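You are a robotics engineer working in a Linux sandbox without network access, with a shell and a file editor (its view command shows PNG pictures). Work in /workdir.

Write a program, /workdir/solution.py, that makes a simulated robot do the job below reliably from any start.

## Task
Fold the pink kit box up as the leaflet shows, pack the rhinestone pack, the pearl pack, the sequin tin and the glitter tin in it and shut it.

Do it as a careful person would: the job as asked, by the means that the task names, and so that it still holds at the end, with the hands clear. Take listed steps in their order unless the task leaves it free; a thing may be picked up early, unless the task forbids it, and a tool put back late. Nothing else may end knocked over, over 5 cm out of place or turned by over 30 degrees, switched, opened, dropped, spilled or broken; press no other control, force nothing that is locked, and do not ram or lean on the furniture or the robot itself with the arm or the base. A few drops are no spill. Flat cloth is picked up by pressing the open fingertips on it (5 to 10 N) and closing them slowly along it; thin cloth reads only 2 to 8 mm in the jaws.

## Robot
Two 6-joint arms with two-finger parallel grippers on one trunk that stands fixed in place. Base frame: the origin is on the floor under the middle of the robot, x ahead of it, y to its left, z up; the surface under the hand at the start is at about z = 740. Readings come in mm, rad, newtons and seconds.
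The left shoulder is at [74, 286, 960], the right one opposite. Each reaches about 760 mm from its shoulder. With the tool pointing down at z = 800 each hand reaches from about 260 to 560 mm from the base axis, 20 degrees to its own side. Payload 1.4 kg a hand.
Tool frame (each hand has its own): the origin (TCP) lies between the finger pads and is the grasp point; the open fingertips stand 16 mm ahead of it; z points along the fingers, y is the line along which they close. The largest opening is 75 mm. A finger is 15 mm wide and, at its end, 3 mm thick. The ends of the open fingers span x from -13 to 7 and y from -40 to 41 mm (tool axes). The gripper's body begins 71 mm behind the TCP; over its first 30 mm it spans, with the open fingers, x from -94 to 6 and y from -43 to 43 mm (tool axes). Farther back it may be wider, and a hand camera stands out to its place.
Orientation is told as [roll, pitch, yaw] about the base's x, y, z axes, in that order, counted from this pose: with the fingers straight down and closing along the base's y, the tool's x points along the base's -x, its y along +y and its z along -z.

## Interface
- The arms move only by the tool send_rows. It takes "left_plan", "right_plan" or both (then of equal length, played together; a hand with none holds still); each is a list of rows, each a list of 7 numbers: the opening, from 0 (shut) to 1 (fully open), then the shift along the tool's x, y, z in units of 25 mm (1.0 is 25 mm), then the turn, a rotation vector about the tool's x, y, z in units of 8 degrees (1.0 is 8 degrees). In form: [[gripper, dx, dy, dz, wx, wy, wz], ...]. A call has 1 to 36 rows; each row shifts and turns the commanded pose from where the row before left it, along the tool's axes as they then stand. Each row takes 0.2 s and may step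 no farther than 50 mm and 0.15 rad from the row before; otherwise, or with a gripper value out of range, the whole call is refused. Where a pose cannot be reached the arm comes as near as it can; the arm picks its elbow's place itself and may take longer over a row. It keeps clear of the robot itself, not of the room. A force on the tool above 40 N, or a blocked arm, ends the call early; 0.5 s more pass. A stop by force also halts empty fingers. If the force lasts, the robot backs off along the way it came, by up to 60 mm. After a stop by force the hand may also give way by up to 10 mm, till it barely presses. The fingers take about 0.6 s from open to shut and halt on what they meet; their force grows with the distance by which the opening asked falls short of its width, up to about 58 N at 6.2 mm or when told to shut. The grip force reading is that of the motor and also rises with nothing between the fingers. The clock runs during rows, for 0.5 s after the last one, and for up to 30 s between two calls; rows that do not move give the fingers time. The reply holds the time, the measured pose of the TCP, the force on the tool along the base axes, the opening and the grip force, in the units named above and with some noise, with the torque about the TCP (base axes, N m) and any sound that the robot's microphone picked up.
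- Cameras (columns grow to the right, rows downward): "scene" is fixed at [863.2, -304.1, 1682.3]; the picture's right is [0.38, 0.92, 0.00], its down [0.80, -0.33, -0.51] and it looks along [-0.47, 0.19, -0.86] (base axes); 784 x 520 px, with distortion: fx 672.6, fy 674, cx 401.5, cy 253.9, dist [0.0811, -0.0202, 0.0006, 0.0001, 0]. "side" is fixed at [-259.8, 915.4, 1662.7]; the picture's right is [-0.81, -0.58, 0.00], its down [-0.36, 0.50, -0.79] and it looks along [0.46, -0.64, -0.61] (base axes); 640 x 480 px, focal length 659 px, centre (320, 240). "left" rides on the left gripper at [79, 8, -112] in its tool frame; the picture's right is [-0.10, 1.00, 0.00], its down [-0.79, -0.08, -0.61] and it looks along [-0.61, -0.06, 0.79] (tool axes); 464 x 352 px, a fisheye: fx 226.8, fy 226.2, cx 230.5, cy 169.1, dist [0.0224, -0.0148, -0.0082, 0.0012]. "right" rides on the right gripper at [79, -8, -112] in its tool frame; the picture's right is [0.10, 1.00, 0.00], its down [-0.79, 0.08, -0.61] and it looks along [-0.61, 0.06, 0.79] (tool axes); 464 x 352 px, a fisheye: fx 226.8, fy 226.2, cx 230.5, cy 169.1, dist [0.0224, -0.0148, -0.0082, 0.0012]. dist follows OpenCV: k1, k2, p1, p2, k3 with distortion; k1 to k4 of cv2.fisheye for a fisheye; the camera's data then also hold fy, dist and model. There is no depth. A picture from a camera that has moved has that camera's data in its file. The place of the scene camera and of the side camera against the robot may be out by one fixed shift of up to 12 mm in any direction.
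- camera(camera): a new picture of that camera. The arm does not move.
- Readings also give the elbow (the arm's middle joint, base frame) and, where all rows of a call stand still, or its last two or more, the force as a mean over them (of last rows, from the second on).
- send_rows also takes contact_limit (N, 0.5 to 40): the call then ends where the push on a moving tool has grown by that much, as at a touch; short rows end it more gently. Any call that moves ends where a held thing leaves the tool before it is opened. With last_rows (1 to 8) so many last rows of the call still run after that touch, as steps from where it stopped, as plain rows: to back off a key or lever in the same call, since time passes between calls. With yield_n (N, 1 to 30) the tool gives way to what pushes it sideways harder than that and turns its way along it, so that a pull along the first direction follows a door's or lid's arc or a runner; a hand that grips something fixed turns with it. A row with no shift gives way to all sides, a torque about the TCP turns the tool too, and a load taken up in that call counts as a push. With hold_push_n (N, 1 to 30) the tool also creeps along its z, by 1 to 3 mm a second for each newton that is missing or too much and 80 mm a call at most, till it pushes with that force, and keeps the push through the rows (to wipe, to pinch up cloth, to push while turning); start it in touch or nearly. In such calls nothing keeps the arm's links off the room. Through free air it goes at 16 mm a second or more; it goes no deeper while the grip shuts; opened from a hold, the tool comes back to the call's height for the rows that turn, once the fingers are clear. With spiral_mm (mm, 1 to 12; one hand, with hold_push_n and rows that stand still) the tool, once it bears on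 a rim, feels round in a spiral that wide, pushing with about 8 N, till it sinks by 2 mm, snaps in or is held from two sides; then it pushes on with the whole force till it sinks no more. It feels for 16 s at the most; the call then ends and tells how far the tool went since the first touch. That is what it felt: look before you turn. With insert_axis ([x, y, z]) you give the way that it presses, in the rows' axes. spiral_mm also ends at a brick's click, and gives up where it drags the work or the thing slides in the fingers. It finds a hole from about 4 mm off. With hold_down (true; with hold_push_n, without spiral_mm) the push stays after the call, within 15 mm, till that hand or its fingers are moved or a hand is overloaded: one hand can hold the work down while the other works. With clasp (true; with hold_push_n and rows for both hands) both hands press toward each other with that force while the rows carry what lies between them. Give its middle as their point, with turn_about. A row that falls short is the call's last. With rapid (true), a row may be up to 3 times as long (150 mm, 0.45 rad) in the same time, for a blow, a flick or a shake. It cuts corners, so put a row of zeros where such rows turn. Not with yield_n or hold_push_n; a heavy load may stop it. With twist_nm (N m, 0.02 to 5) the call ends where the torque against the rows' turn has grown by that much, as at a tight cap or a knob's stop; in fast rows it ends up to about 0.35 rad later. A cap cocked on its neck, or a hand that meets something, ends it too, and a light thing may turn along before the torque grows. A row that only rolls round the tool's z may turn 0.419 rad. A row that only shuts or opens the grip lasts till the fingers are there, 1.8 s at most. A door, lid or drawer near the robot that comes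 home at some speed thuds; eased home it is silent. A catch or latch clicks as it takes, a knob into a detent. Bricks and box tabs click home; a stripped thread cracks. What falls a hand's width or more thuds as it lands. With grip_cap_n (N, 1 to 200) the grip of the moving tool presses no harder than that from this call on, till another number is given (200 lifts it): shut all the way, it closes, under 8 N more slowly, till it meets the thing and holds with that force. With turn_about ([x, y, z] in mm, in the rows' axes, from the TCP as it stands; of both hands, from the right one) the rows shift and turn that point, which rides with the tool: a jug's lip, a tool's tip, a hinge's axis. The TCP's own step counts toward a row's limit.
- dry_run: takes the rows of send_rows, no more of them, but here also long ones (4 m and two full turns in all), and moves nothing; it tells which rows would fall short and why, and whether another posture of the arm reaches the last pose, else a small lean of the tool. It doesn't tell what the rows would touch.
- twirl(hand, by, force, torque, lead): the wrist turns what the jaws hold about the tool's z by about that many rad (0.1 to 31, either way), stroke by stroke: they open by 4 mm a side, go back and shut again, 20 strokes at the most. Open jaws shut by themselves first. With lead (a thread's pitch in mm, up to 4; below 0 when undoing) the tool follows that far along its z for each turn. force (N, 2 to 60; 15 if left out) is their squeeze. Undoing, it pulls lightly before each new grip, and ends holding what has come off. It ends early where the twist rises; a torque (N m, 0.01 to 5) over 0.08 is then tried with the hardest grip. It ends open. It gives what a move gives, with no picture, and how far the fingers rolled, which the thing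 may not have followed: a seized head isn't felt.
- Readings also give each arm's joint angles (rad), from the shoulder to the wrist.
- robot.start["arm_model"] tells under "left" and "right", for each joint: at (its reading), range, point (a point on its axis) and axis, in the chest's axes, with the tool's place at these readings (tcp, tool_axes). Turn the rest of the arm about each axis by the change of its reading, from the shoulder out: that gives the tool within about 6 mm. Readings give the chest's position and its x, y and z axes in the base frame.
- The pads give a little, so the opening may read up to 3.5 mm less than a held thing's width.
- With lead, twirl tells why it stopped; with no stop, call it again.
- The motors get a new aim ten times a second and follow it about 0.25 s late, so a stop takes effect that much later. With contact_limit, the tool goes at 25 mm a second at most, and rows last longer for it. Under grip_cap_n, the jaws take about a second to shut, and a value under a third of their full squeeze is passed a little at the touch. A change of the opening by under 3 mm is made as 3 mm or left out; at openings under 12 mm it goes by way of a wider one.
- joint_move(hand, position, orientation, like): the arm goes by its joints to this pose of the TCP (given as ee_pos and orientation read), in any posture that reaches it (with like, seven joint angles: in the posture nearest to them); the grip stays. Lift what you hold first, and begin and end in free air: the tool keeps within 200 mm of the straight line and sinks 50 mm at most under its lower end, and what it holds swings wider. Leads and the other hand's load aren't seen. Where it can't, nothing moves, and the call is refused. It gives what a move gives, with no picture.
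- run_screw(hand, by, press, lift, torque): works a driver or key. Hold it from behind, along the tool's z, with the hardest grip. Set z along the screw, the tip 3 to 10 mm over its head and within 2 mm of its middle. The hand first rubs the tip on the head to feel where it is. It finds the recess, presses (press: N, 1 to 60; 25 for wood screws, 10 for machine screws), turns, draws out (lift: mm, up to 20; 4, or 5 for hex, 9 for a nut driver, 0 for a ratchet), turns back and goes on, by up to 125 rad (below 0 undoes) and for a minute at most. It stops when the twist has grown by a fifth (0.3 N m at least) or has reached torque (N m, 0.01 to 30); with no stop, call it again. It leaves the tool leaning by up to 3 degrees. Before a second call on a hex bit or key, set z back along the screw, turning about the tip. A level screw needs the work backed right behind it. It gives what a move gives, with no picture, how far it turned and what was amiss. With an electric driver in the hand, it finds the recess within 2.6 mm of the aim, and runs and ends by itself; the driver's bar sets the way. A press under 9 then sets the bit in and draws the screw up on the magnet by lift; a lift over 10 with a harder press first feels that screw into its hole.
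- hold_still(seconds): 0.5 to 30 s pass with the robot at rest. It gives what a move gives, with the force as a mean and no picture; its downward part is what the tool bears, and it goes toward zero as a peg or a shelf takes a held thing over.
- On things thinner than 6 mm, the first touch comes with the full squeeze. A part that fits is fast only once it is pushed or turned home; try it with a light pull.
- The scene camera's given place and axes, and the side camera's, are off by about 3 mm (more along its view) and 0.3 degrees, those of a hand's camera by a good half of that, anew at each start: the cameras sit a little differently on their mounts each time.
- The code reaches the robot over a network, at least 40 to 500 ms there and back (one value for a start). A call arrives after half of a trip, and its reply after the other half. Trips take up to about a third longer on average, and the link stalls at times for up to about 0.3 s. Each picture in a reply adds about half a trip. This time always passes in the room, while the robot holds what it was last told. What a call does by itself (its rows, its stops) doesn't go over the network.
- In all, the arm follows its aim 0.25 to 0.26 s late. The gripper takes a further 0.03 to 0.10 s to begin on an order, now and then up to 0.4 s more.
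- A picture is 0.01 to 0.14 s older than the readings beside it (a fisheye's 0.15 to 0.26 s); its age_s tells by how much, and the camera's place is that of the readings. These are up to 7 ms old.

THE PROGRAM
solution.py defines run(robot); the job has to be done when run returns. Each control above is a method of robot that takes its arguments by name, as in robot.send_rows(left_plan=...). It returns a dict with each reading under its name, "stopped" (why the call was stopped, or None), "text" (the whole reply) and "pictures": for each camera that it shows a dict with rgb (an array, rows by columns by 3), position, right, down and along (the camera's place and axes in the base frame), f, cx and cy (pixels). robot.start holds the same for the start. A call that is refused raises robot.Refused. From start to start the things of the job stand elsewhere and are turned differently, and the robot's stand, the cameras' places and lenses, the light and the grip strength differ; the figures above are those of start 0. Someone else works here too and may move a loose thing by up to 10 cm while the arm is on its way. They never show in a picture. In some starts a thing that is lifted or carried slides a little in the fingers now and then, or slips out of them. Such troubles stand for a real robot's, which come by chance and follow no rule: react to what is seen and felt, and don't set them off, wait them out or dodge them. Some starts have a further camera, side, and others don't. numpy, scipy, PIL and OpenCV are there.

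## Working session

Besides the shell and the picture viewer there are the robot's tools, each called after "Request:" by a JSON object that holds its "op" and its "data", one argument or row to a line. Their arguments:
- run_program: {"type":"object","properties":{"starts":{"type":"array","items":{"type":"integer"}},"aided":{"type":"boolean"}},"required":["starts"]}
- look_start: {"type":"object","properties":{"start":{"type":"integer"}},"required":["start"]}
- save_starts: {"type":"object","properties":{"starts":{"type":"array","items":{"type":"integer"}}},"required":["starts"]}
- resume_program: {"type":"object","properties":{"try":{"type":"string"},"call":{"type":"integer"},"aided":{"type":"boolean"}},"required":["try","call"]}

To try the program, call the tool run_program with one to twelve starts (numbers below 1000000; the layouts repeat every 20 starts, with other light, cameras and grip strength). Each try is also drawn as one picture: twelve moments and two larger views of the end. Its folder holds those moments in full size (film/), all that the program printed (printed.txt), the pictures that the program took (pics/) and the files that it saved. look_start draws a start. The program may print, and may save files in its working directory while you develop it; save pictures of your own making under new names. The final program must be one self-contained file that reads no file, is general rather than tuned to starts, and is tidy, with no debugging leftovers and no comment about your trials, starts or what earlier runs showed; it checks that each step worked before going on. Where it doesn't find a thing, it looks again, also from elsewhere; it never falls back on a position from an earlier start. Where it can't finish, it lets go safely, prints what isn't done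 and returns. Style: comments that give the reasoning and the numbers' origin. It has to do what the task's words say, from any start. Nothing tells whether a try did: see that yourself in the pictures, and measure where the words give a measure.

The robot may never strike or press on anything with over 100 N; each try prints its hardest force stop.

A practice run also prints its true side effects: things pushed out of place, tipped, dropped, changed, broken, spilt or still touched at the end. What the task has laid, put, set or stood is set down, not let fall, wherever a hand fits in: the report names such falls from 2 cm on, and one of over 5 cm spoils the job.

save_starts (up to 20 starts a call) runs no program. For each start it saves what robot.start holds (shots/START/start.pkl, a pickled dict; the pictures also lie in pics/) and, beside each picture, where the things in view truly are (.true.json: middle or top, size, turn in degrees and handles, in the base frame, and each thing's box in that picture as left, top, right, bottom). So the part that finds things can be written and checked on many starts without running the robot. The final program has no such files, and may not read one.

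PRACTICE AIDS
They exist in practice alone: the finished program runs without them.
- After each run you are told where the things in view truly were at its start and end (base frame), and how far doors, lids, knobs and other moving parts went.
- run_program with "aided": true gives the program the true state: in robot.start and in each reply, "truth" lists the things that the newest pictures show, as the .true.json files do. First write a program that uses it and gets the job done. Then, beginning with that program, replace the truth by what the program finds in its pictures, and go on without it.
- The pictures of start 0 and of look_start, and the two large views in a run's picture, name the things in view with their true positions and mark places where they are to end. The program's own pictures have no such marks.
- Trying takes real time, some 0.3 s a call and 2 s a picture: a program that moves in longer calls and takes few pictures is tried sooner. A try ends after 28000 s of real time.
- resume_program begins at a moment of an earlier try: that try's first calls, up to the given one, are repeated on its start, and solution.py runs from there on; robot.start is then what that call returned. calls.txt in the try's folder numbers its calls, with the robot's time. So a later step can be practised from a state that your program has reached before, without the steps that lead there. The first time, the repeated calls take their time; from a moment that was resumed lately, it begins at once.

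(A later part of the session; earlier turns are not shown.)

```bash
cd /workdir && cat camc.py box.py see.py flat.py
```

```text
# ---------------------------------------------------------------- cameras

class Cam:
    """One picture with its lens. T is the camera's pose (right, down, along), at first as given."""

    def __init__(self, picture):
        self.rgb = picture["rgb"]
        self.f = np.array([picture["f"], picture.get("fy", picture["f"])])
        self.c = np.array([picture["cx"], picture["cy"]])
        self.fisheye = picture.get("model") == "fisheye"
        self.dist = np.array(picture.get("dist", np.zeros(5)), float)
        axes = np.column_stack([picture["right"], picture["down"], picture["along"]])
        self.T = pose(square(axes), picture["position"])

    def project(self, points, T=None):
        p = app(inv(self.T if T is None else T), np.atleast_2d(points))
        k = self.dist
        if self.fisheye:
            r = np.hypot(p[..., 0], p[..., 1]) + 1e-9
            t = np.arctan2(r, p[..., 2])
            t2 = np.minimum(t * t, 2.0)
            scale = t * (1 + t2 * (k[0] + t2 * (k[1] + t2 * (k[2] + t2 * k[3])))) / r
            return p[..., :2] * scale[..., None] * self.f + self.c
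        depth = np.maximum(p[..., 2], 1.0)
        x, y = p[..., 0] / depth, p[..., 1] / depth
        r2 = np.minimum(x * x + y * y, 1.5)
        scale = 1 + r2 * (k[0] + r2 * (k[1] + r2 * k[4]))
        return np.stack([x * scale + 2 * k[2] * x * y + k[3] * (r2 + 2 * x * x),
                         y * scale + k[2] * (r2 + 2 * y * y) + 2 * k[3] * x * y], -1) * self.f + self.c

    def rays(self, pixels):
        """Unit directions, in the camera's axes, of these pixels."""
        n, k = (np.atleast_2d(pixels) - self.c) / self.f, self.dist
        if self.fisheye:
            r = t = np.linalg.norm(n, axis=1) + 1e-9
            for _ in range(8):
                t2 = np.minimum(t * t, 2.0)
                t = r / (1 + t2 * (k[0] + t2 * (k[1] + t2 * (k[2] + t2 * k[3]))))
            return np.column_stack([n * (np.sin(t) / r)[:, None], np.cos(t)])
        n = cv2.undistortPoints(n[:, None], np.eye(3), k)[:, 0]
        return unit(np.column_stack([n, np.ones(len(n))]))

    def on_plane(self, pixels, z):
        d = self.rays(pixels) @ self.T[:3, :3].T
        return self.T[:3, 3] + d * ((z - self.T[2, 3]) / d[:, 2])[:, None]


# ---------------------------------------------------------------- the box

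# The flat blank, in mm from the middle of its base and of the card's 3 mm: u across, v toward the lid.
# Each panel: the panel it hangs on, a point on the crease, the heading away from the crease, its outline.
def mirrored(half):
    return half + [(-u, v) for u, v in half[::-1]]


PANELS = {
    "base": (None, (0, 0), 0, mirrored([(81.5, -86.5), (81.5, 86.5)])),
    "front wall": ("base", (0, -86.5), -90, mirrored([(80.5, -139.5), (80.5, -86.5)])),
    "wall top": ("front wall", (0, -139.5), -90, mirrored([(79.7, -146.5), (79.7, -139.5)])),
    "inner wall": ("wall top", (0, -146.5), -90, mirrored(
        [(26, -197), (29, -200), (61, -200), (64, -197), (76, -197), (79.5, -146.5)])),
    "back wall": ("base", (0, 86.5), 90, mirrored([(80.5, 86.5), (80.5, 139.5)])),
    "lid": ("back wall", (0, 139.5), 90, mirrored([(76.5, 139.5), (76.5, 303)])),
    "lid flap": ("lid", (0, 303), 90, mirrored([(73, 303), (59.3, 349.3)])),
}
for _name, _s in (("left", -1), ("right", 1)):
    for _part, (_parent, _at, _out, _shape) in {
        " side": ("base", (81.5, 0), 90 - 90 * _s, [(81.5, -83), (134.4, -83), (134.4, 84.5), (81.5, 84.5)]),
        " front ear": (_name + " side", (108, -83), -90, [(84.5, -142.7), (122.3, -142.7), (132.7, -122.7), (132.7, -83), (84.5, -83)]),
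        " back ear": (_name + " side", (108, 84.5), 90, [(84.5, 84.5), (132.7, 84.5), (132.7, 124.7), (122.3, 144.3), (84.5, 144.3)]),
        " lid wing": ("lid", (75.5, 225), 90 - 90 * _s, [(75.5, 146), (87.7, 150), (96.3, 156.7), (110, 175), (121, 196.7),
                                                         (121, 281.3), (75.5, 298.6)]),
    }.items():
        PANELS[_name + _part] = (_parent, (_s * _at[0], _at[1]), _out, [(_s * u, v) for u, v in _shape][::_s])
CREASES = {name: pose(rot(Z, out), (*at, 0)) for name, (_, at, out, _) in PANELS.items()}


class Box:
    """The box as it is believed to be: the pose of its base and the angle of each crease."""

    def __init__(self, T, angles=None):
        self.T = T
        self.angles = dict.fromkeys(PANELS, 0.0) | (angles or {})

    def folded(self, angles):
        return Box(self.T, self.angles | angles)

    def frames(self):
        """For each panel, the pose that takes its place on the flat blank to its place in the room."""
        frames = {None: self.T}
        for name, (parent, *_) in PANELS.items():
            fold = pose(spin(1, -math.radians(self.angles[name])), np.zeros(3))
            frames[name] = frames[parent] @ CREASES[name] @ fold @ inv(CREASES[name])
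        del frames[None]
        return frames

    def crease(self, name):
        """A frame on the crease: x toward the panel where it lies unfolded, z the way that it folds."""
        return self.frames()[PANELS[name][0]] @ CREASES[name]

    def room(self, middles, radii, but=()):
        """How far these balls stay from the card."""
        least = np.full(middles.shape[:-2], np.inf)
        for name, T in self.frames().items():
            if name not in but:
                p, outline = app(inv(T), middles), np.array(PANELS[name][3])
                beside = np.maximum(np.maximum(outline.min(0) - p[..., :2], p[..., :2] - outline.max(0)), 0)
                least = np.minimum(least, (np.sqrt((beside ** 2).sum(-1) + p[..., 2] ** 2) - radii - 1.5).min(-1))
        return least


# ---------------------------------------------------------------- seeing the box

NAMES = list(PANELS)
PLAN_CORNER = np.array([-150, -220])
PLAN = np.full((590, 300), -1, np.int16)  # which panel lies at each square millimetre of the blank
for _i, _name in enumerate(NAMES):
    cv2.fillPoly(PLAN, [np.int32((np.array(PANELS[_name][3]) - PLAN_CORNER) * 16)], _i, shift=4)


def panel_at(p):
    i = np.clip(np.rint(p[..., :2] - PLAN_CORNER), 0, [299, 589]).astype(int)
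    return PLAN[i[..., 1], i[..., 0]]


def edge_points(step=6):
    """Points along the panels' outlines: panel, place, outward normal, and the crease they lie on (-1: a cut)."""
    found = []
    for i, (name, (parent, _, _, outline)) in enumerate(PANELS.items()):
        for a, b in zip(np.array(outline), np.roll(outline, -1, 0)):
            length = np.linalg.norm(b - a)
            normal = unit([b[1] - a[1], a[0] - b[0], 0])
            for t in np.linspace(3, length - 3, max(1, round(length / step))) if length > 9 else []:
                p = np.r_[a + (b - a) * t / length, 0]
                j = int(panel_at(p + 1.6 * normal))
                crease = -1 if j < 0 or j == i else i if NAMES[j] == parent else j if PANELS[NAMES[j]][0] == name else -1
                found.append((i, p, normal, crease))
    return [np.array(x) for x in zip(*found)]


EDGE_PANEL, EDGE_AT, EDGE_NORMAL, EDGE_CREASE = edge_points()


def is_card(rgb):
    """Pink in the shade, up to white where the picture is overexposed."""
    r, g, b = np.moveaxis(rgb, -1, 0)
    return (r > 1.12 * g + 6) & (b > 0.72 * g) & (r > 50) | (r > 200) & (r > g - 12)


class View(Cam):
    """A picture made ready for finding edges. The balls are the parts of the robot that may hide things."""

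    def __init__(self, picture, balls):
        super().__init__(picture)
        self.balls = balls
        self.spread = (1.0, 0.004) if self.fisheye else (6.0, 0.008)  # doubt about its place (mm) and axes (rad)
        self.smooth = cv2.GaussianBlur(self.rgb.astype("f4"), (0, 0), 0.7)

    def colours(self, pixels):
        p = np.ascontiguousarray(pixels, "f4")
        return cv2.remap(self.smooth, p.reshape(len(p), -1, 2), None, cv2.INTER_LINEAR).reshape(p.shape[:-1] + (3,))

    def sees(self, points, frames=(), own=None):
        """Which points are in the picture and hidden neither by the robot nor by other panels."""
        eye, p = self.T[:3, 3], self.project(points)
        reach = np.linalg.norm(points - eye, axis=1)
        rays = (points - eye) / reach[:, None]
        seen = (p > 6).all(1) & (p < np.array(self.rgb.shape[1::-1]) - 7).all(1) & (rays @ self.T[:3, 2] > 0.5)
        middles, radii = self.balls[0] - eye, self.balls[1]
        along = rays @ middles.T
        hit = ((middles ** 2).sum(1) - along ** 2 < (radii + 0.008 * along) ** 2) & (along > radii + 15) & (along < reach[:, None])
        seen &= ~hit.any(1)
        for i, T in enumerate(frames):
            start, way = app(inv(T), eye), rays @ T[:3, :3]
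            for face in (-1.5, 1.5):
                t = (face - start[2]) / np.where(np.abs(way[:, 2]) < 1e-6, 1e-6, way[:, 2])
                seen &= ~((t > 0) & (t < reach - 5) & (own != i) & (panel_at(start + way * t[:, None]) == i))
        return seen

    def edges(self, box, only=None):
        """The box's edges as this picture should show them: the rim of each panel's near face."""
        frames = np.array(list(box.frames().values()))
        fold = np.array([box.angles[n] for n in NAMES])[EDGE_CREASE] * (EDGE_CREASE >= 0)
        k = np.flatnonzero(((EDGE_CREASE < 0) | (fold > 25)) & (True if only is None else np.isin(EDGE_PANEL, only)))
        T, normal = frames[EDGE_PANEL[k]], EDGE_NORMAL[k]
        eye = unit(app(inv(T), self.T[:3, 3]) - EDGE_AT[k])
        up = np.sign(eye[:, 2])
        # Inside a fold the two faces meet short of the crease.
        at = EDGE_AT[k] + np.outer(1.5 * up, Z) - normal * (1.5 * np.tan(np.radians(np.minimum(fold[k], 120)) / 2) * (up > 0))[:, None]
        cut = (EDGE_CREASE[k] < 0) & ((eye * normal).sum(1) > 0)  # the card's thickness shows
        offsets = np.stack([0 * normal, np.cross(Z, normal), normal, np.outer(-3 * up * cut, Z)], 1)
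        points = app(T, at[:, None] + offsets)
        keep = self.sees(points[:, 0], frames, EDGE_PANEL[k]) & (np.abs(eye[:, 2]) > 0.1)
        p = self.project(points[keep].reshape(-1, 3)).reshape(-1, 4, 2)
        across = unit((p[:, 1] - p[:, 0])[:, ::-1] * [1, -1] + 1e-9)
        across *= np.sign(((p[:, 2] - p[:, 0]) * across).sum(1))[:, None]
        return dict(panel=EDGE_PANEL[k][keep], at=at[keep], pixel=p[:, 0], across=across,
                    band=((p[:, 3] - p[:, 0]) * across).sum(1), crease=EDGE_CREASE[k][keep] >= 0)

    def contrast(self, edges, steps):
        """How well each edge fits when shifted across itself by these steps (pixels): 0 to 1."""
        along = edges["across"][:, None, ::-1] * [1, -1]

        def colour(offset):
            p = edges["pixel"][:, None] + (steps + offset)[..., None] * edges["across"][:, None]
            return (self.colours(p - 1.5 * along) + self.colours(p) + self.colours(p + 1.5 * along)) / 3

        def change(offset):
            return np.linalg.norm(np.log((colour(offset - 0.9) + 15) / (colour(offset + 0.9) + 15)), axis=-1)

        zero = np.zeros((len(along), 1))
        strength = np.maximum((change(zero) + change(edges["band"][:, None])) / 2 - 0.02, 0)
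        return strength / (strength + 0.2) * is_card(colour(zero - 2.0))

    def support(self, box, only=None):
        """The summed contrast along the box's edges, less what any line through the picture would get."""
        edges = self.edges(box, only)
        return (self.contrast(edges, np.array([-0.8, 0, 0.8])).max(1) - 0.15).sum() if len(edges["at"]) else 0.0


def fit_box(box, views, free, doubt=8.0, ranges=(10, 6, 3, 2)):
    """Fits the box's place and the free creases (name: doubt in degrees) to the edges in the views.

    Returns the box, the share of its edges that were found, and the doubt left about each free crease."""
    places = [view.T for view in views]
    spread = np.r_[doubt, doubt, doubt / 150, list(free.values()), np.repeat([view.spread for view in views], 3)]
    n = 3 + len(free)

    def unpack(x):
        x = x * spread
        angles = {name: box.angles[name] + d for name, d in zip(free, x[3:n])}
        return (Box(box.T @ pose(spin(2, x[2]), [x[0], x[1], 0]), box.angles | angles),
                [T @ twist(d) for T, d in zip(places, x[n:].reshape(-1, 6))])

    def misfit(x):
        moved, eyes = unpack(x)
        frames = np.array(list(moved.frames().values()))
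        return np.concatenate([((view.project(app(frames[e["panel"]], e["at"][:, None])[:, 0], eye) - e["pixel"]) * e["across"]).sum(1)
                               for view, eye, e in zip(views, eyes, found)])

    x = np.zeros(len(spread))
    for reach in ranges:
        moved, eyes = unpack(x)
        found, weights = [], []
        for view, eye in zip(views, eyes):
            view.T = eye
            e, steps = view.edges(moved), np.arange(-reach - 0.5, reach + 0.6, 0.5) * (1 if view.fisheye else 0.7)
            if len(e["at"]):
                c = view.contrast(e, steps)
                i, k = np.argmax((c * (1 - 0.4 * (steps / steps[-1]) ** 2))[:, 1:-1], 1) + 1, np.arange(len(c))
                before, best, after = c[k, i - 1], c[k, i], c[k, i + 1]
                fine = np.clip(0.5 * (before - after) / np.minimum(before - 2 * best + after, -1e-4), -1, 1)
                e["pixel"] = e["pixel"] + (steps[i] + fine * (steps[1] - steps[0]))[:, None] * e["across"]
                weights.append(np.clip((best - 0.1) / 0.3, 0, 1) * np.where(e["crease"], 0.3, 1))
            found.append(e)
        if sum(w.sum() for w in weights) < 15:
            return box, 0.0, dict(free)
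        weights, r = np.concatenate(weights), misfit(x)
        J = np.column_stack([(misfit(x + d) - r) / 0.01 for d in 0.01 * np.eye(len(x))])
        dx = np.zeros(len(x))
        for scale in np.geomspace(reach, max(0.7, reach / 4), 6):
            # Neighbouring points err alike, so each counts as if it were good to only 2.5 px.
            w = weights / (1 + ((r + J @ dx) / scale) ** 2) ** 2 / 2.5 ** 2
            H = J.T @ (w[:, None] * J) + np.eye(len(x))
            dx = -np.linalg.solve(H, J.T @ (w * r) + x)
        x = x + dx
    moved, eyes = unpack(x)
    for view, eye in zip(views, eyes):
        view.T = eye
    cuts = ~np.concatenate([e["crease"] for e in found])
    share = ((np.abs(misfit(x)) < 1.3) & (weights > 0.3))[cuts].mean()
    return moved, share, dict(zip(free, (np.sqrt(np.diag(np.linalg.inv(H))) * spread)[3:n]))


def carried(name):
    """The numbers of this panel and of all that hang on it."""
    return [NAMES.index(name)] + [i for child in NAMES if PANELS[child][0] == name for i in carried(child)]


def best_angle(box, views, name, angles):
    """The angle of one crease, of those offered, that the views support best."""
    scores = [sum(view.support(box.folded({name: t}), carried(name)) for view in views) for t in angles]
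    return angles[int(np.argmax(scores))]
HALF=[(0,-197),(25,-197),None,(29,-200),(61,-200),None,(64,-197),(76,-197),(79.7,-143),None,(84.5,-142.7),(122.3,-142.7),(132.7,-122.7),(132.7,-84),None,(134.4,-82),(134.4,84),None,(132.7,86),(132.7,124.7),(122.3,144.3),(86,144.3),None,(87.7,150),(96.3,156.7),(110,175),(121,196.7),(121,281.3),(79,297.3),None,(72.3,305.3),(59.3,349.3),(0,349.3)]
def outline(step=5):
    P=[];N=[]
    for s in(1,-1):
        for a,b in zip(HALF[:-1],HALF[1:]):
            if a is None or b is None: continue
            a=np.array(a,float);b=np.array(b,float);l=np.linalg.norm(b-a)
            if l<8: continue
            t=(b-a)/l
            for d in np.arange(3,l-2,step):
                p=a+t*d;P.append([s*p[0],p[1],1.5]);N.append([s*t[1],-t[0],0])
    return np.array(P),np.array(N)
def flat_fit(c,B,T=None,ranges=(22,12,6,3,2)):
    P0,N=outline();P0=app(B,P0);N=N@B[:3,:3].T;T=c.T.copy() if T is None else T
    im=cv2.GaussianBlur(c.rgb.astype('f4'),(0,0),0.7)
    for rng in ranges:
        P=P0-np.outer(((T[:3,3]-P0)*N).sum(1)>0,[0,0,2.0])
        p=c.project(P,T);t=c.project(P+np.cross([0,0,1],N),T)-p;n=np.column_stack([t[:,1],-t[:,0]]);n/=np.linalg.norm(n,axis=1)[:,None]+1e-9
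        n*=np.sign(((c.project(P+N,T)-p)*n).sum(1))[:,None]
        s=np.arange(-rng-3,rng+3.1,.5);Xs=p[:,None]+s[None,:,None]*n[:,None]
        pr=np.stack([map_coordinates(im[...,k],[Xs[...,1],Xs[...,0]],order=1) for k in range(3)],-1)
        g=pr[:,4:-8,0]-pr[:,8:-4,0];ins=pr[:,:-12];out=pr[:,12:]
        ok=(out[...,1]>out[...,0]+12)&(ins[...,0]>ins[...,1]-3)&(ins[...,0]>130)
        i=np.clip(np.argmax(g*ok,1),1,g.shape[1]-2);a=np.arange(len(i));good=(g*ok)[a,i]>25
        y0,y1,y2=g[a,i-1],g[a,i],g[a,i+1];d=s[6:-6][i]+np.clip(0.5*(y0-y2)/np.minimum(y0-2*y1+y2,-1e-3),-1,1)*.5
        q=(p+n*d[:,None])[good];nn=n[good];PP=P[good]
        if good.sum()<30: return None
        f=lambda x:np.r_[((c.project(PP,T@pose(expm(x[3:]/200),x[:3]))-q)*nn).sum(1),x*.03]
        r=least_squares(f,np.zeros(6),loss='cauchy',f_scale=max(.5,rng/6));T=T@pose(expm(r.x[3:]/200),r.x[:3])
    return dict(T=T,n=good.sum(),res=np.median(np.abs(r.fun)),P=PP,px=q,nn=nn,cam=c)

def weight(f,m):
    T=f['T']@inv(m);g=lambda x:((f['cam'].project(f['P'],T@twist(x)@m)-f['px'])*f['nn']).sum(1)
    e=g(np.zeros(6));ok=np.abs(e)<1;Jm=np.column_stack([(g(d)-e)/d.max() for d in np.eye(6)*[.1,.1,.1,.001,.001,.001]])[ok]
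    return T,np.linalg.cholesky(Jm.T@Jm/len(Jm)+1e-9*np.eye(6)).T/.2
```

```bash
cd /workdir && cat dev.py dev2.py
```

```text
import pickle
np.set_printoptions(precision=1,suppress=True,linewidth=200)
def lean(x_heading,toward=0,by=0):
    """Tool axes: x points to x_heading, then the fingers are leaned so that they point toward that heading."""
    x_heading,toward,by=np.broadcast_arrays(*(np.radians(np.asarray(v,float)) for v in(x_heading,toward,by)))
    return spin(2,toward)@spin(1,-by)@spin(2,x_heading-toward+math.pi)@DOWN
def grid(*axes): return [g.ravel() for g in np.meshgrid(*axes,indexing='ij')]
def tip_at(R,p,t=TIP): return pose(R,np.asarray(p,float)-R@np.asarray(t,float))
NA=len(ARM_BALLS)
def apart(p,r,p2,r2):
    d=np.sqrt(np.maximum((p**2).sum(-1)[...,:,None]+(p2**2).sum(-1)[...,None,:]-2*p@np.swapaxes(p2,-1,-2),0))
    return (d-r[:,None]-r2).min((-1,-2))
class Rig:
    def __init__(s,robot):
        s.robot=robot;st=robot.start;s.L=Arm(st,'left');s.R=Arm(st,'right');s.arms={'left':s.L,'right':s.R};s.log=[];s.r=robot.start;s.calls=0
    def other(s,a): return s.R if a is s.L else s.L
    def room(s,a,q,width):
        p,r=a.balls(q,width)
        bar=np.hypot(np.maximum(p[...,0]-162,0),np.maximum(p[...,2]-860,0))-r
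        sh=np.hypot(p[...,0]-70,p[...,1]-a.side*295)-r-55
        b=app(inv(s.B0),p);leaf=(175-b[...,0])*.9+(b[...,2]+10)*.42-r
        floor=np.where(r>9,p[...,2]-r-752,99)
        return np.minimum(np.minimum(bar[...,7:].min(-1),sh[...,8:].min(-1)),np.minimum(leaf.min(-1),floor.min(-1)))
    def mutual(s,a,q,w,qo,wo):
        o=s.other(a);return np.minimum(apart(*a.balls(q,w),*o.balls(qo,wo)),apart(*[x[...,:NA+4,:] if x.ndim>1 else x[:NA+4] for x in a.balls(q,w,True)+o.balls(qo,wo,True)]))
    def choose(s,a,G,cost,width,others=None,wo=75,tag=''):
        """G: candidates x waypoints."""
        q,spare=a.ik(G);spare=spare.min(1);ok=np.flatnonzero(spare>.08)
        if not len(ok): raise Failed('no reach '+tag)
        c=s.room(a,q[ok],width).min(1);cost=np.broadcast_to(cost,spare.shape)
        if others is not None:
            for qo in others: c=np.minimum(c,s.mutual(a,q[ok],width,qo,wo).min(1))
        score=cost[ok]+np.maximum(0,.3-spare[ok])*60+np.maximum(0,25-c)*.6+np.maximum(0,8-c)*10;i=np.argmin(score)
        print('   choose',tag,a.hand,len(ok),'clear',round(c[i]),'spare',round(spare[ok[i]],2),'cost',round(cost[ok[i]]))
        if c[i]<0: raise Failed('no room '+tag)
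        return ok[i],q[ok[i]]
    def play(s,**k):
        while True:
            arms=[a for a in s.arms.values() if a.queue]
            if not arms: return s.r
            n=min(36,max(len(a.queue) for a in arms))
            r=s.robot.send_rows(**{a.hand+'_plan':a.rows(n) for a in arms},**k);s.r=r;s.calls+=1
            for a in s.arms.values(): a.read(r)
            bad=[x for x in r if 'out of reach' in x]
            snd=[l for l in r['text'].split('\n') if not l.startswith(('left','right','chest','clock','stops so far'))]
            snd=[l for l in snd if not l.startswith('stopped')]
            if snd: print('TEXT',snd)
            s.log.append(('move',{a.hand:(a.motors.copy(),a.q_sent.copy(),a.q_command.copy(),a.way.copy(),a.force,a.width,r[a.hand+'_torque']) for a in arms},r['clock']))
            if r['stopped'] or bad:
                print('STOP',str(r['stopped'])[:75],[(x[:5],r[x][:90]) for x in bad])
                for a in s.arms.values(): a.rebase();a.lost=True
                if bad: raise Failed('short')
    def go(s,a,G=None,step=30,push=None,grip=None,rows=1,**k): a.to(G,step,push,grip,rows);return s.play(**k)
    def travel(s,a,G,g=None,floor=815):
        """Up, over and down to G."""
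        o=s.other(a);A=a.goal;best=None
        def low(T): p,r=a.balls(a.ik(T)[0],75);return (p[:,2]-r).min()
        for extra,aside in((0,0),(30,0),(0,60),(0,130),(60,60),(60,130),(0,200)):
            try:
                up=[shift(Z*max(0,floor+extra-low(T)))@T for T in(A,G)]
                q1,q2=a.ik(up[0])[0],a.ik(up[1])[0];mid=(q1+q2)/2;mid[0]+=a.sign[0]*a.side*aside/400
                for _ in range(12):
                    p,r=a.balls(mid,75)
                    if (p[:,2]-r).min()>floor+extra: break
                    mid[1]-=.04
                over=a.swing(q1,mid)+a.swing(mid,q2)
                path=(a.line(A,up[0],25) if up[0][2,3]>A[2,3] else[]),over,(a.line(up[1],G,20) if up[1][2,3]>G[2,3] else[])
            except Failed: continue
            Q=np.array(over);w=max(a.width,g or 0);c=min(s.room(a,Q,w).min(),s.mutual(a,Q,w,o.q,o.width).min())
            if best is None or c>best[0]+3: best=c,path
            if c>15: break
        if best is None or best[0]<0: raise Failed(f'no way {best and best[0]}')
        a.trim=np.zeros(6)
        for part,grip in zip(best[1],(None,g,None)):
            if part: a.add(part,np.zeros(3),grip)
        return s.play()
    def park(s,a,g=None): return s.travel(a,pose(lean(180+a.side*10,a.side*10,10),[330,a.side*(380 if a.side<0 else 450),900]),g)
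    def pic(s,c,tag=''):
        r=s.robot.camera(camera=c);s.calls+=1;s.truth={t['name'].replace('pink kit box','').strip():t for t in r.get('truth',[])}
        s.log.append(('pic',c,tag,r['pictures'][c],{h:(a.q.copy(),a.pose,a.width,a.motors.copy(),a.way.copy()) for h,a in s.arms.items()},s.truth));return Cam(r['pictures'][c])
    def wait(s,t):
        s.r=s.robot.hold_still(seconds=t);s.calls+=1
        for a in s.arms.values(): a.read(s.r)
        if 'click' in s.r['text'] or 'sound' in s.r['text']: print('HEARD',s.r['text'][:200])
    def peek(s,c,tag=''):
        s.pic(c,tag);T=s.truth;b=T.get('')
        if b: s.B=pose(rot(Z,b['yaw']),b['centre'][:2]+[750.5])
        s.box=Box(s.B,(s.box.angles if hasattr(s,'box') else {})|{k:t['now'] for k,t in T.items() if 'now' in t})
    def view(s,c,tag=''):
        s.pic(c,tag);v=View(s.log[-1][3],[np.concatenate(x) for x in zip(*[a.balls(a.q,a.width) for a in s.arms.values()])])
        if c in s.arms: a=s.arms[c];v.T=a.pose@inv(a.nominal(a.motors))@v.T
        return v
    def look(s,c,name=None,guess=None):
        v=s.view(c,'look');box,_,_=fit_box(s.box if guess is None else s.box.folded({name:guess}),[v],{name:15} if name else{},10,(14,8,4))
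        if name: box=box.folded({name:best_angle(box,[v],name,np.arange(0,125,1.5))})
        s.box,share,sd=fit_box(box,[v],{name:4} if name else{},4,(5,3,2));b=s.truth.get('')
        print(f'[{share:.2f}',(s.box.T[:2,3]-b['centre'][:2]) if b else'',f"{s.box.angles[name]-s.truth[name]['now']:+.1f}" if name in s.truth else'',end='] ')
    def tell(s,tag,c='scene'):
        s.peek(c,tag);T=s.truth;b=T.get('')
        print(tag,'(%d %d %d)'%(*b['centre'][:2],b['yaw'])+(' tilt %d'%b['tilt'] if b['tilt'] else '') if b else None,' '.join(''.join(w[0] for w in k.split())+'=%.1f'%t['now'] for k,t in T.items() if 'now' in t and abs(t['now'])>=1))
    def where(s,a,t=TIP):
        print('   ',a.hand[0],'tip',app(inv(s.B)@a.pose,t),'goal',app(inv(s.B)@a.goal,t),'F',a.force,'w',a.width)
    def mark(s,name):
        d={k:v for k,v in s.__dict__.items() if k not in('robot','log','r','L','R','arms','truth','box')};d['boxstate']=(s.box.T,s.box.angles)
        pickle.dump(dict(rig=d,arms={h:a.__dict__ for h,a in s.arms.items()}),open(f'ck_{name}.pkl','wb'));print('MARK',name,s.calls)
    def save(s): pickle.dump(s.log,open('log.pkl','wb'))
def restore(c,robot=None):
    D=Rig.__new__(Rig);D.__dict__.update(c['rig']);D.robot=robot;D.log=[];D.arms={}
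    for h,d in c['arms'].items(): a=Arm.__new__(Arm);a.__dict__=dict(queue=[],push=np.zeros(3),trim=np.zeros(6),touch=TIP,q_sent=d['q_goal'])|d;D.arms[h]=a;a.grip=a.grip*75 if 'queue' not in d else a.grip
    if hasattr(D,'boxstate'): D.box=Box(*D.boxstate)
    D.L,D.R=D.arms['left'],D.arms['right'];return D
def resume(robot):
    import base64
    return restore(pickle.loads(base64.b64decode(CK)),robot)
def truth_box(T):
    t=[x for x in T if x['name']=='pink kit box'][0];return pose(rot(Z,t['yaw']),t['centre'][:2]+[750.5])
def shot(D,a,c,ranges=(22,12,6,3,2)):
    m=inv(a.nominal(a.motors))@c.T;f=flat_fit(c,D.B,a.pose@m,ranges)
    if f and f['res']<.4 and f['n']>60 and gap(f['T'],a.pose@m)[0]<45: a.shots.append((a.motors.copy(),a.way.copy(),*weight(f,m)));return a.calibrate()
def cal_all(D):
    rng=np.random.default_rng(0);B=D.B
    for a in(D.L,D.R): print(shot(D,a,Cam(D.robot.start['pictures'][a.hand]),(35,22,12,6,3,2)));a.rebase()
    for a,o in((D.R,D.L),(D.L,D.R)):
        D.park(o);n=0
        while len(a.shots)<11 and n<3000:
            n+=1;h=150 if len(a.shots)<3 else rng.uniform(50,110);p=app(B,[rng.uniform(-130,130),rng.uniform(-150,200 if a.side>0 else 100),h]);az=heading(p-a.foot)
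            G=pose(lean(az+180+rng.uniform(-80,80),az+rng.uniform(-70,70),rng.uniform(0,45)),p);q,sp=a.ik(G)
            if sp<.2 or min(D.room(a,q,75),D.mutual(a,q,75,o.q,75))<40: continue
            try: D.travel(a,G,floor=790)
            except Failed: continue
            D.go(a);e=shot(D,a,D.pic(a.hand,'cal'))
        print(a.hand,'cal',e)
def rate(D,a,G,cost,width,boxes,but=(),push=0):
    """Scores candidates x waypoints."""
    q,spare=a.ik(G);spare=spare.min(1);ok=np.flatnonzero(spare>.08)
    q=q[ok];room=D.room(a,q,width).min(1) if len(ok) else np.zeros(0);p,r=a.balls(q+a.give(q,-push*Z),width,True)
    if len(ok): room=np.minimum(room,(np.hypot(np.maximum(p[...,0]-162,0),np.maximum(p[...,2]-860,0))-r)[...,7:].min((1,2))-5)
    p,r=a.balls(q,width)
    card=np.min([b.room(p,r,but).min(1) for b in boxes],0) if len(ok) else room
    sc=cost[ok]+np.maximum(0,.3-spare[ok])*60+np.maximum(0,20-room)*.5+np.maximum(0,6-room)*10+np.maximum(0,8-card)*2+np.maximum(0,1-card)*20
    o=np.argsort(sc);o=o[(room[o]>0)&(card[o]>-1)]
    return ok[o],q[o],sc[o]
def holders(D,a,pts,pcost,boxes,panel='base'):
    T=boxes[0].frames()[panel];az=heading(app(T,[*pts[0],0])-a.foot)
    xh,tw,by,k=grid(np.arange(-90,91,30),np.arange(-90,91,30),[0,12,24,36,48],np.arange(len(pts)));m=(by>0)|(tw==0);xh,tw,by,k=xh[m],tw[m],by[m],k[m]
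    R=lean(az+180+xh,az+tw,by);P=app(T,np.c_[np.array(pts),np.full(len(pts),1.5)])[k]
    corners=np.array([[x,y,16] for x in(-10,5) for y in(-3,3)]);c=corners@np.swapaxes(R,1,2);wt=np.exp(-(c[...,2]-c[...,2].min(1,keepdims=True))*2);low=(c*wt[...,None]).sum(1)/wt.sum(1)[:,None]
    G=np.stack([pose(R,P-low+Z*z) for z in(60,0)],1);i,q,sc=rate(D,a,G,np.array(pcost)[k]+by*.15+(by/20)**2+abs(xh)*.01,0,boxes)
    return G[i],q,sc,np.c_[np.array(pts)[k],xh,tw,by][i]
def pair(D,opts):
    """opts: per arm (pusher G,q,score,info,width, holder G,q,score,info)."""
    best=None
    for a,(G,q,sc,info,w),(HG,hq,hsc,hinfo) in opts:
        o=D.other(a);hq=hq[:400,-1]
        for i in range(min(len(sc),14)):
            if not len(hq) or best and sc[i]+hsc[0]>best[0]: break
            c=np.min([D.mutual(o,hq,0,qq,w) for qq in q[i]],0);tot=sc[i]+hsc[:400]+np.maximum(0,30-c)*.4+np.maximum(0,10-c)*10;j=np.argmin(tot)
            if c[j]>0 and(best is None or tot[j]<best[0]): best=tot[j],a,G[i],HG[j],info[i],hinfo[j],c[j]
    if best is None: raise Failed('no pair')
    print('   choose',best[1].hand,'pushes',best[4],'hold',best[5],'clear',round(best[6]),'score',round(best[0],1));return best[1:4]+(best[4],)
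def pad_pose(F,y,flip,psi,tilt,w,x,z):
    """Pad's tip at (x,y,z) of the crease frame, facing the crease."""
    R=spin(1,-np.radians(tilt))@spin(0,np.radians(psi))@lean(90*flip);sg=np.sign(R[...,0,1]);cx=np.where(np.abs(psi)<1,-2.5,np.where(R[...,2,0]<0,5,-10))
    t=np.stack(np.broadcast_arrays(cx,sg*w/2,16.),-1)
    return F@pose(R,np.stack(np.broadcast_arrays(x,y,z),-1)-(R@t[...,None])[...,0])
def plan_lift(D,name,L,ys,end,pts,pcost,panel='base',w=50):
    F=D.box.crease(name);boxes=[D.box.folded({name:t}) for t in(0,60,end)];opts=[]
    y,flip,psi,tilt=grid(ys,[1,-1],[0,-10,10,-20,20,-30,30],[-6,-12])
    r=L-13;way=[(L+4,40),(L+4,-1.5)]+[(r*math.cos(t),r*math.sin(t)) for t in np.radians([50,end])]
    G=np.stack([pad_pose(F,y,flip,psi,tilt,w,x,z) for x,z in way],1)
    for a in(D.L,D.R):
        i,q,sc=rate(D,a,G,abs(psi)*.25+abs(y-ys[0])*.02-tilt*.1,w,[D.box],but=[name])
        if len(i): opts.append((a,(G[i],q,sc,np.c_[y,flip,psi,tilt][i],w),holders(D,D.other(a),pts,pcost,boxes,panel)))
    return pair(D,opts)
def pinch_pose(F,y,flip,psi,tilt,w,x,z=1.5):
    """The inner pad's tip at (x,y,z) of the crease frame, the other finger outward."""
    R=spin(1,-np.radians(tilt))@spin(0,np.radians(psi))@lean(90*flip);sg=np.sign(lean(90*flip)[...,0,1]);cx=np.where(np.abs(psi)<1,-2.5,np.where(psi*flip<0,5,-10))
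    t=np.stack(np.broadcast_arrays(cx,-sg*w/2,16.),-1)
    return F@pose(R,np.stack(np.broadcast_arrays(x,y,z),-1)-(R@t[...,None])[...,0])
def plan_pinch(D,name,L,ys):
    F=D.box.crease(name);best=None
    y,flip,psi,top=grid(ys,[1,-1],[0,-12,12],[40,32,24])
    G=np.stack([pinch_pose(F,y,flip,psi,t+0*top,w,x,z) for t,w,x,z in((-2,75,L-71,1.5),(top,62,-12,3),(top,75,-12,3),(0,75,-15,60))],1)
    for a in(D.L,D.R):
        q=a.ik(G)[0][:,:3];qc=q+a.give(q,-22*Z);sp=np.minimum(qc-a.limits[:,0],a.limits[:,1]-qc).min((1,2))
        i,q,sc=rate(D,a,G,abs(psi)*.5+abs(y-ys[0])*.02+(40-top)*.5+np.maximum(0,.06-sp)*300,75,[D.box],but=[name,PANELS[name][0]])
        if len(i) and(best is None or sc[0]<best[0]): best=sc[0],a,y[i[0]],flip[i[0]],psi[i[0]],top[i[0]]
    if best is None: raise Failed('no pinch '+name)
    print('   choose',name,best[1].hand,best[2:],round(best[0],1));return best[1:]
def raise_flap(D,name,L,ys,overs=(110,),N=22):
    a,y,flip,psi,top=plan_pinch(D,name,L,ys);D.park(D.other(a));F=D.box.crease(name)
    P=lambda *x:pinch_pose(F,y,flip,psi,*x);inner=lambda w:app(inv(P(0,w,0,0)),app(F,[0,y,0]))
    def wh(tag):
        T=inv(F)@a.pose;i=app(T,inner(a.width));o=app(T,inner(-a.width))
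        print('  ',tag,'in',i[::2],'out',o[::2],'F',a.force@F[:3,:3],'w',a.width,'g',D.r[a.hand+'_grasp_force'],end=' ');D.tell('',a.hand);return i[0]
    D.travel(a,P(0,75,L-71,40),75);fails=0
    while D.box.angles[name]<48 and fails<3:
        th=D.box.angles[name];F=D.box.crease(name);ex=L*math.cos(math.radians(th))+1.5*math.sin(math.radians(th));d=min(26,71-ex);t=-2.3 if th<5 else 2
        a.touch=TIP if th<5 else inner(75)
        a.to(P(t,75,-d,8),12,grip=75).to(P(t,75,-d),3,-3*Z).to(push=-N*Z);D.play();wh('pressed')
        w=d+ex-5;D.go(a,P(t,w+1.5,-d+1.5),3,grip=w,rows=3);x=wh('pinched')
        while t<top:
            if D.r[a.hand+'_grasp_force']<9: w=min(w,a.width-.5)-3;x+=1
            t=min(top,t+8);a.touch=inner(w);D.go(a,P(t,w+1,x,1.5+3*math.sin(math.radians(t))),30,grip=w,rows=2);x=wh(round(t))
            if D.box.angles[name]<t-4: fails+=1;break
        a.to(P(t,75,x),20,grip=75,rows=2).to(P(2,75,min(x,-8),8),15,0*Z);D.play();wh('open')
    if fails==3: return
    F=D.box.crease(name);a.touch=inner(75)
    a.to(P(2,75,-12,8),12).to(P(2,75,-12),3,-3*Z).to(push=-N*Z);D.play()
    for w in(35,25,14): a.touch=inner(w);D.go(a,P(2,w,-12),4,grip=w);wh(w)
    C=lambda t:F@pose(spin(1,-math.radians(t-90)),np.zeros(3))@inv(F)@P(0,0,0,10)
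    a.touch=TIP;a.to(P(0,14,-9,10),4,0*Z).to(C(90),4,grip=1,rows=3);D.play();wh('clamped')
    for t in overs:
        D.go(a,C(t),10,-4*Z,grip=1);wh(t);a.to(C(90),10,0*Z).to(grip=40,rows=2);D.play();wh('rest')
    D.go(a,shift(Z*55)@a.goal,15)
def jaws(L,d,th,phi):
    """Opening at which the outer finger touches the flap."""
    t,p=math.radians(th),math.radians(phi);d0=d*math.cos(p)-(1.5+3*math.sin(p))*math.sin(p)
    if th-phi<90: return d0+L*math.cos(t-p)+1.5*math.sin(t-p)
    return (d*math.sin(t)+(1.5+3*math.sin(p))*math.cos(t)+1.5)/math.sin(t-p)
def overfold(D,name,L,plan,peak,N=22,wait=0):
    a,y,flip,psi,top=plan;F=D.box.crease(name)
    P=lambda *x:pinch_pose(F,y,flip,psi,*x);inner=lambda w:app(inv(P(0,w,0,0)),app(F,[0,y,0]))
    def wh(tag):
        T=inv(F)@a.pose;i=app(T,inner(a.width));o=app(T,inner(-a.width))
        print('  ',tag,'in',i[::2],'out',o[::2],'F',a.force@F[:3,:3],'w',a.width,'g',D.r[a.hand+'_grasp_force'],end=' ');D.tell('',a.hand);return i[0]
    th=D.box.angles[name];d=min(60,71-L*math.cos(math.radians(th))-1.5*math.sin(math.radians(th)))
    D.go(a,P(2,75,-d,60),20,grip=75);a.touch=inner(75)
    a.to(P(2,75,-d,8),12).to(P(2,75,-d),3,-3*Z).to(push=-N*Z);D.play();wh('pressed')
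    def phi(t):
        p=2+(32-2)*min(1,(t-th)/max(105-th,25))
        while t-p>90 and d*math.sin(math.radians(p))/math.sin(math.radians(t-p))>40: p-=.5
        return p
    for part in np.array_split(np.linspace(th,peak,13)[1:],3):
        for t in part:
            p=phi(t);w=jaws(L,d,t,p);a.to(P(p,w,-d,1.5+3*math.sin(math.radians(p))),20,grip=w)
        a.touch=inner(w);D.play();wh((round(t),round(p),round(w)))
    if wait: D.robot.hold_still(seconds=wait);D.calls+=1;wh('waited')
    a.to(P(30,75,-d),10,grip=75).to(P(5,75,-d+15,10),10,0*Z).to(P(0,75,-25,60),15);D.play();wh('REST')
def resync(D,a):
    T=a.command;r=D.robot.joint_move(hand=a.hand,position=T[:3,3].tolist(),orientation=Rotation.from_matrix(T[:3,:3]@DOWN).as_euler('xyz').tolist(),like=np.insert(a.q_command,2,0).tolist());D.calls+=1
    for b in D.arms.values(): b.read(r)
    print('   resync',r['stopped'],app(inv(a.goal)@a.pose,TIP)-TIP)
```

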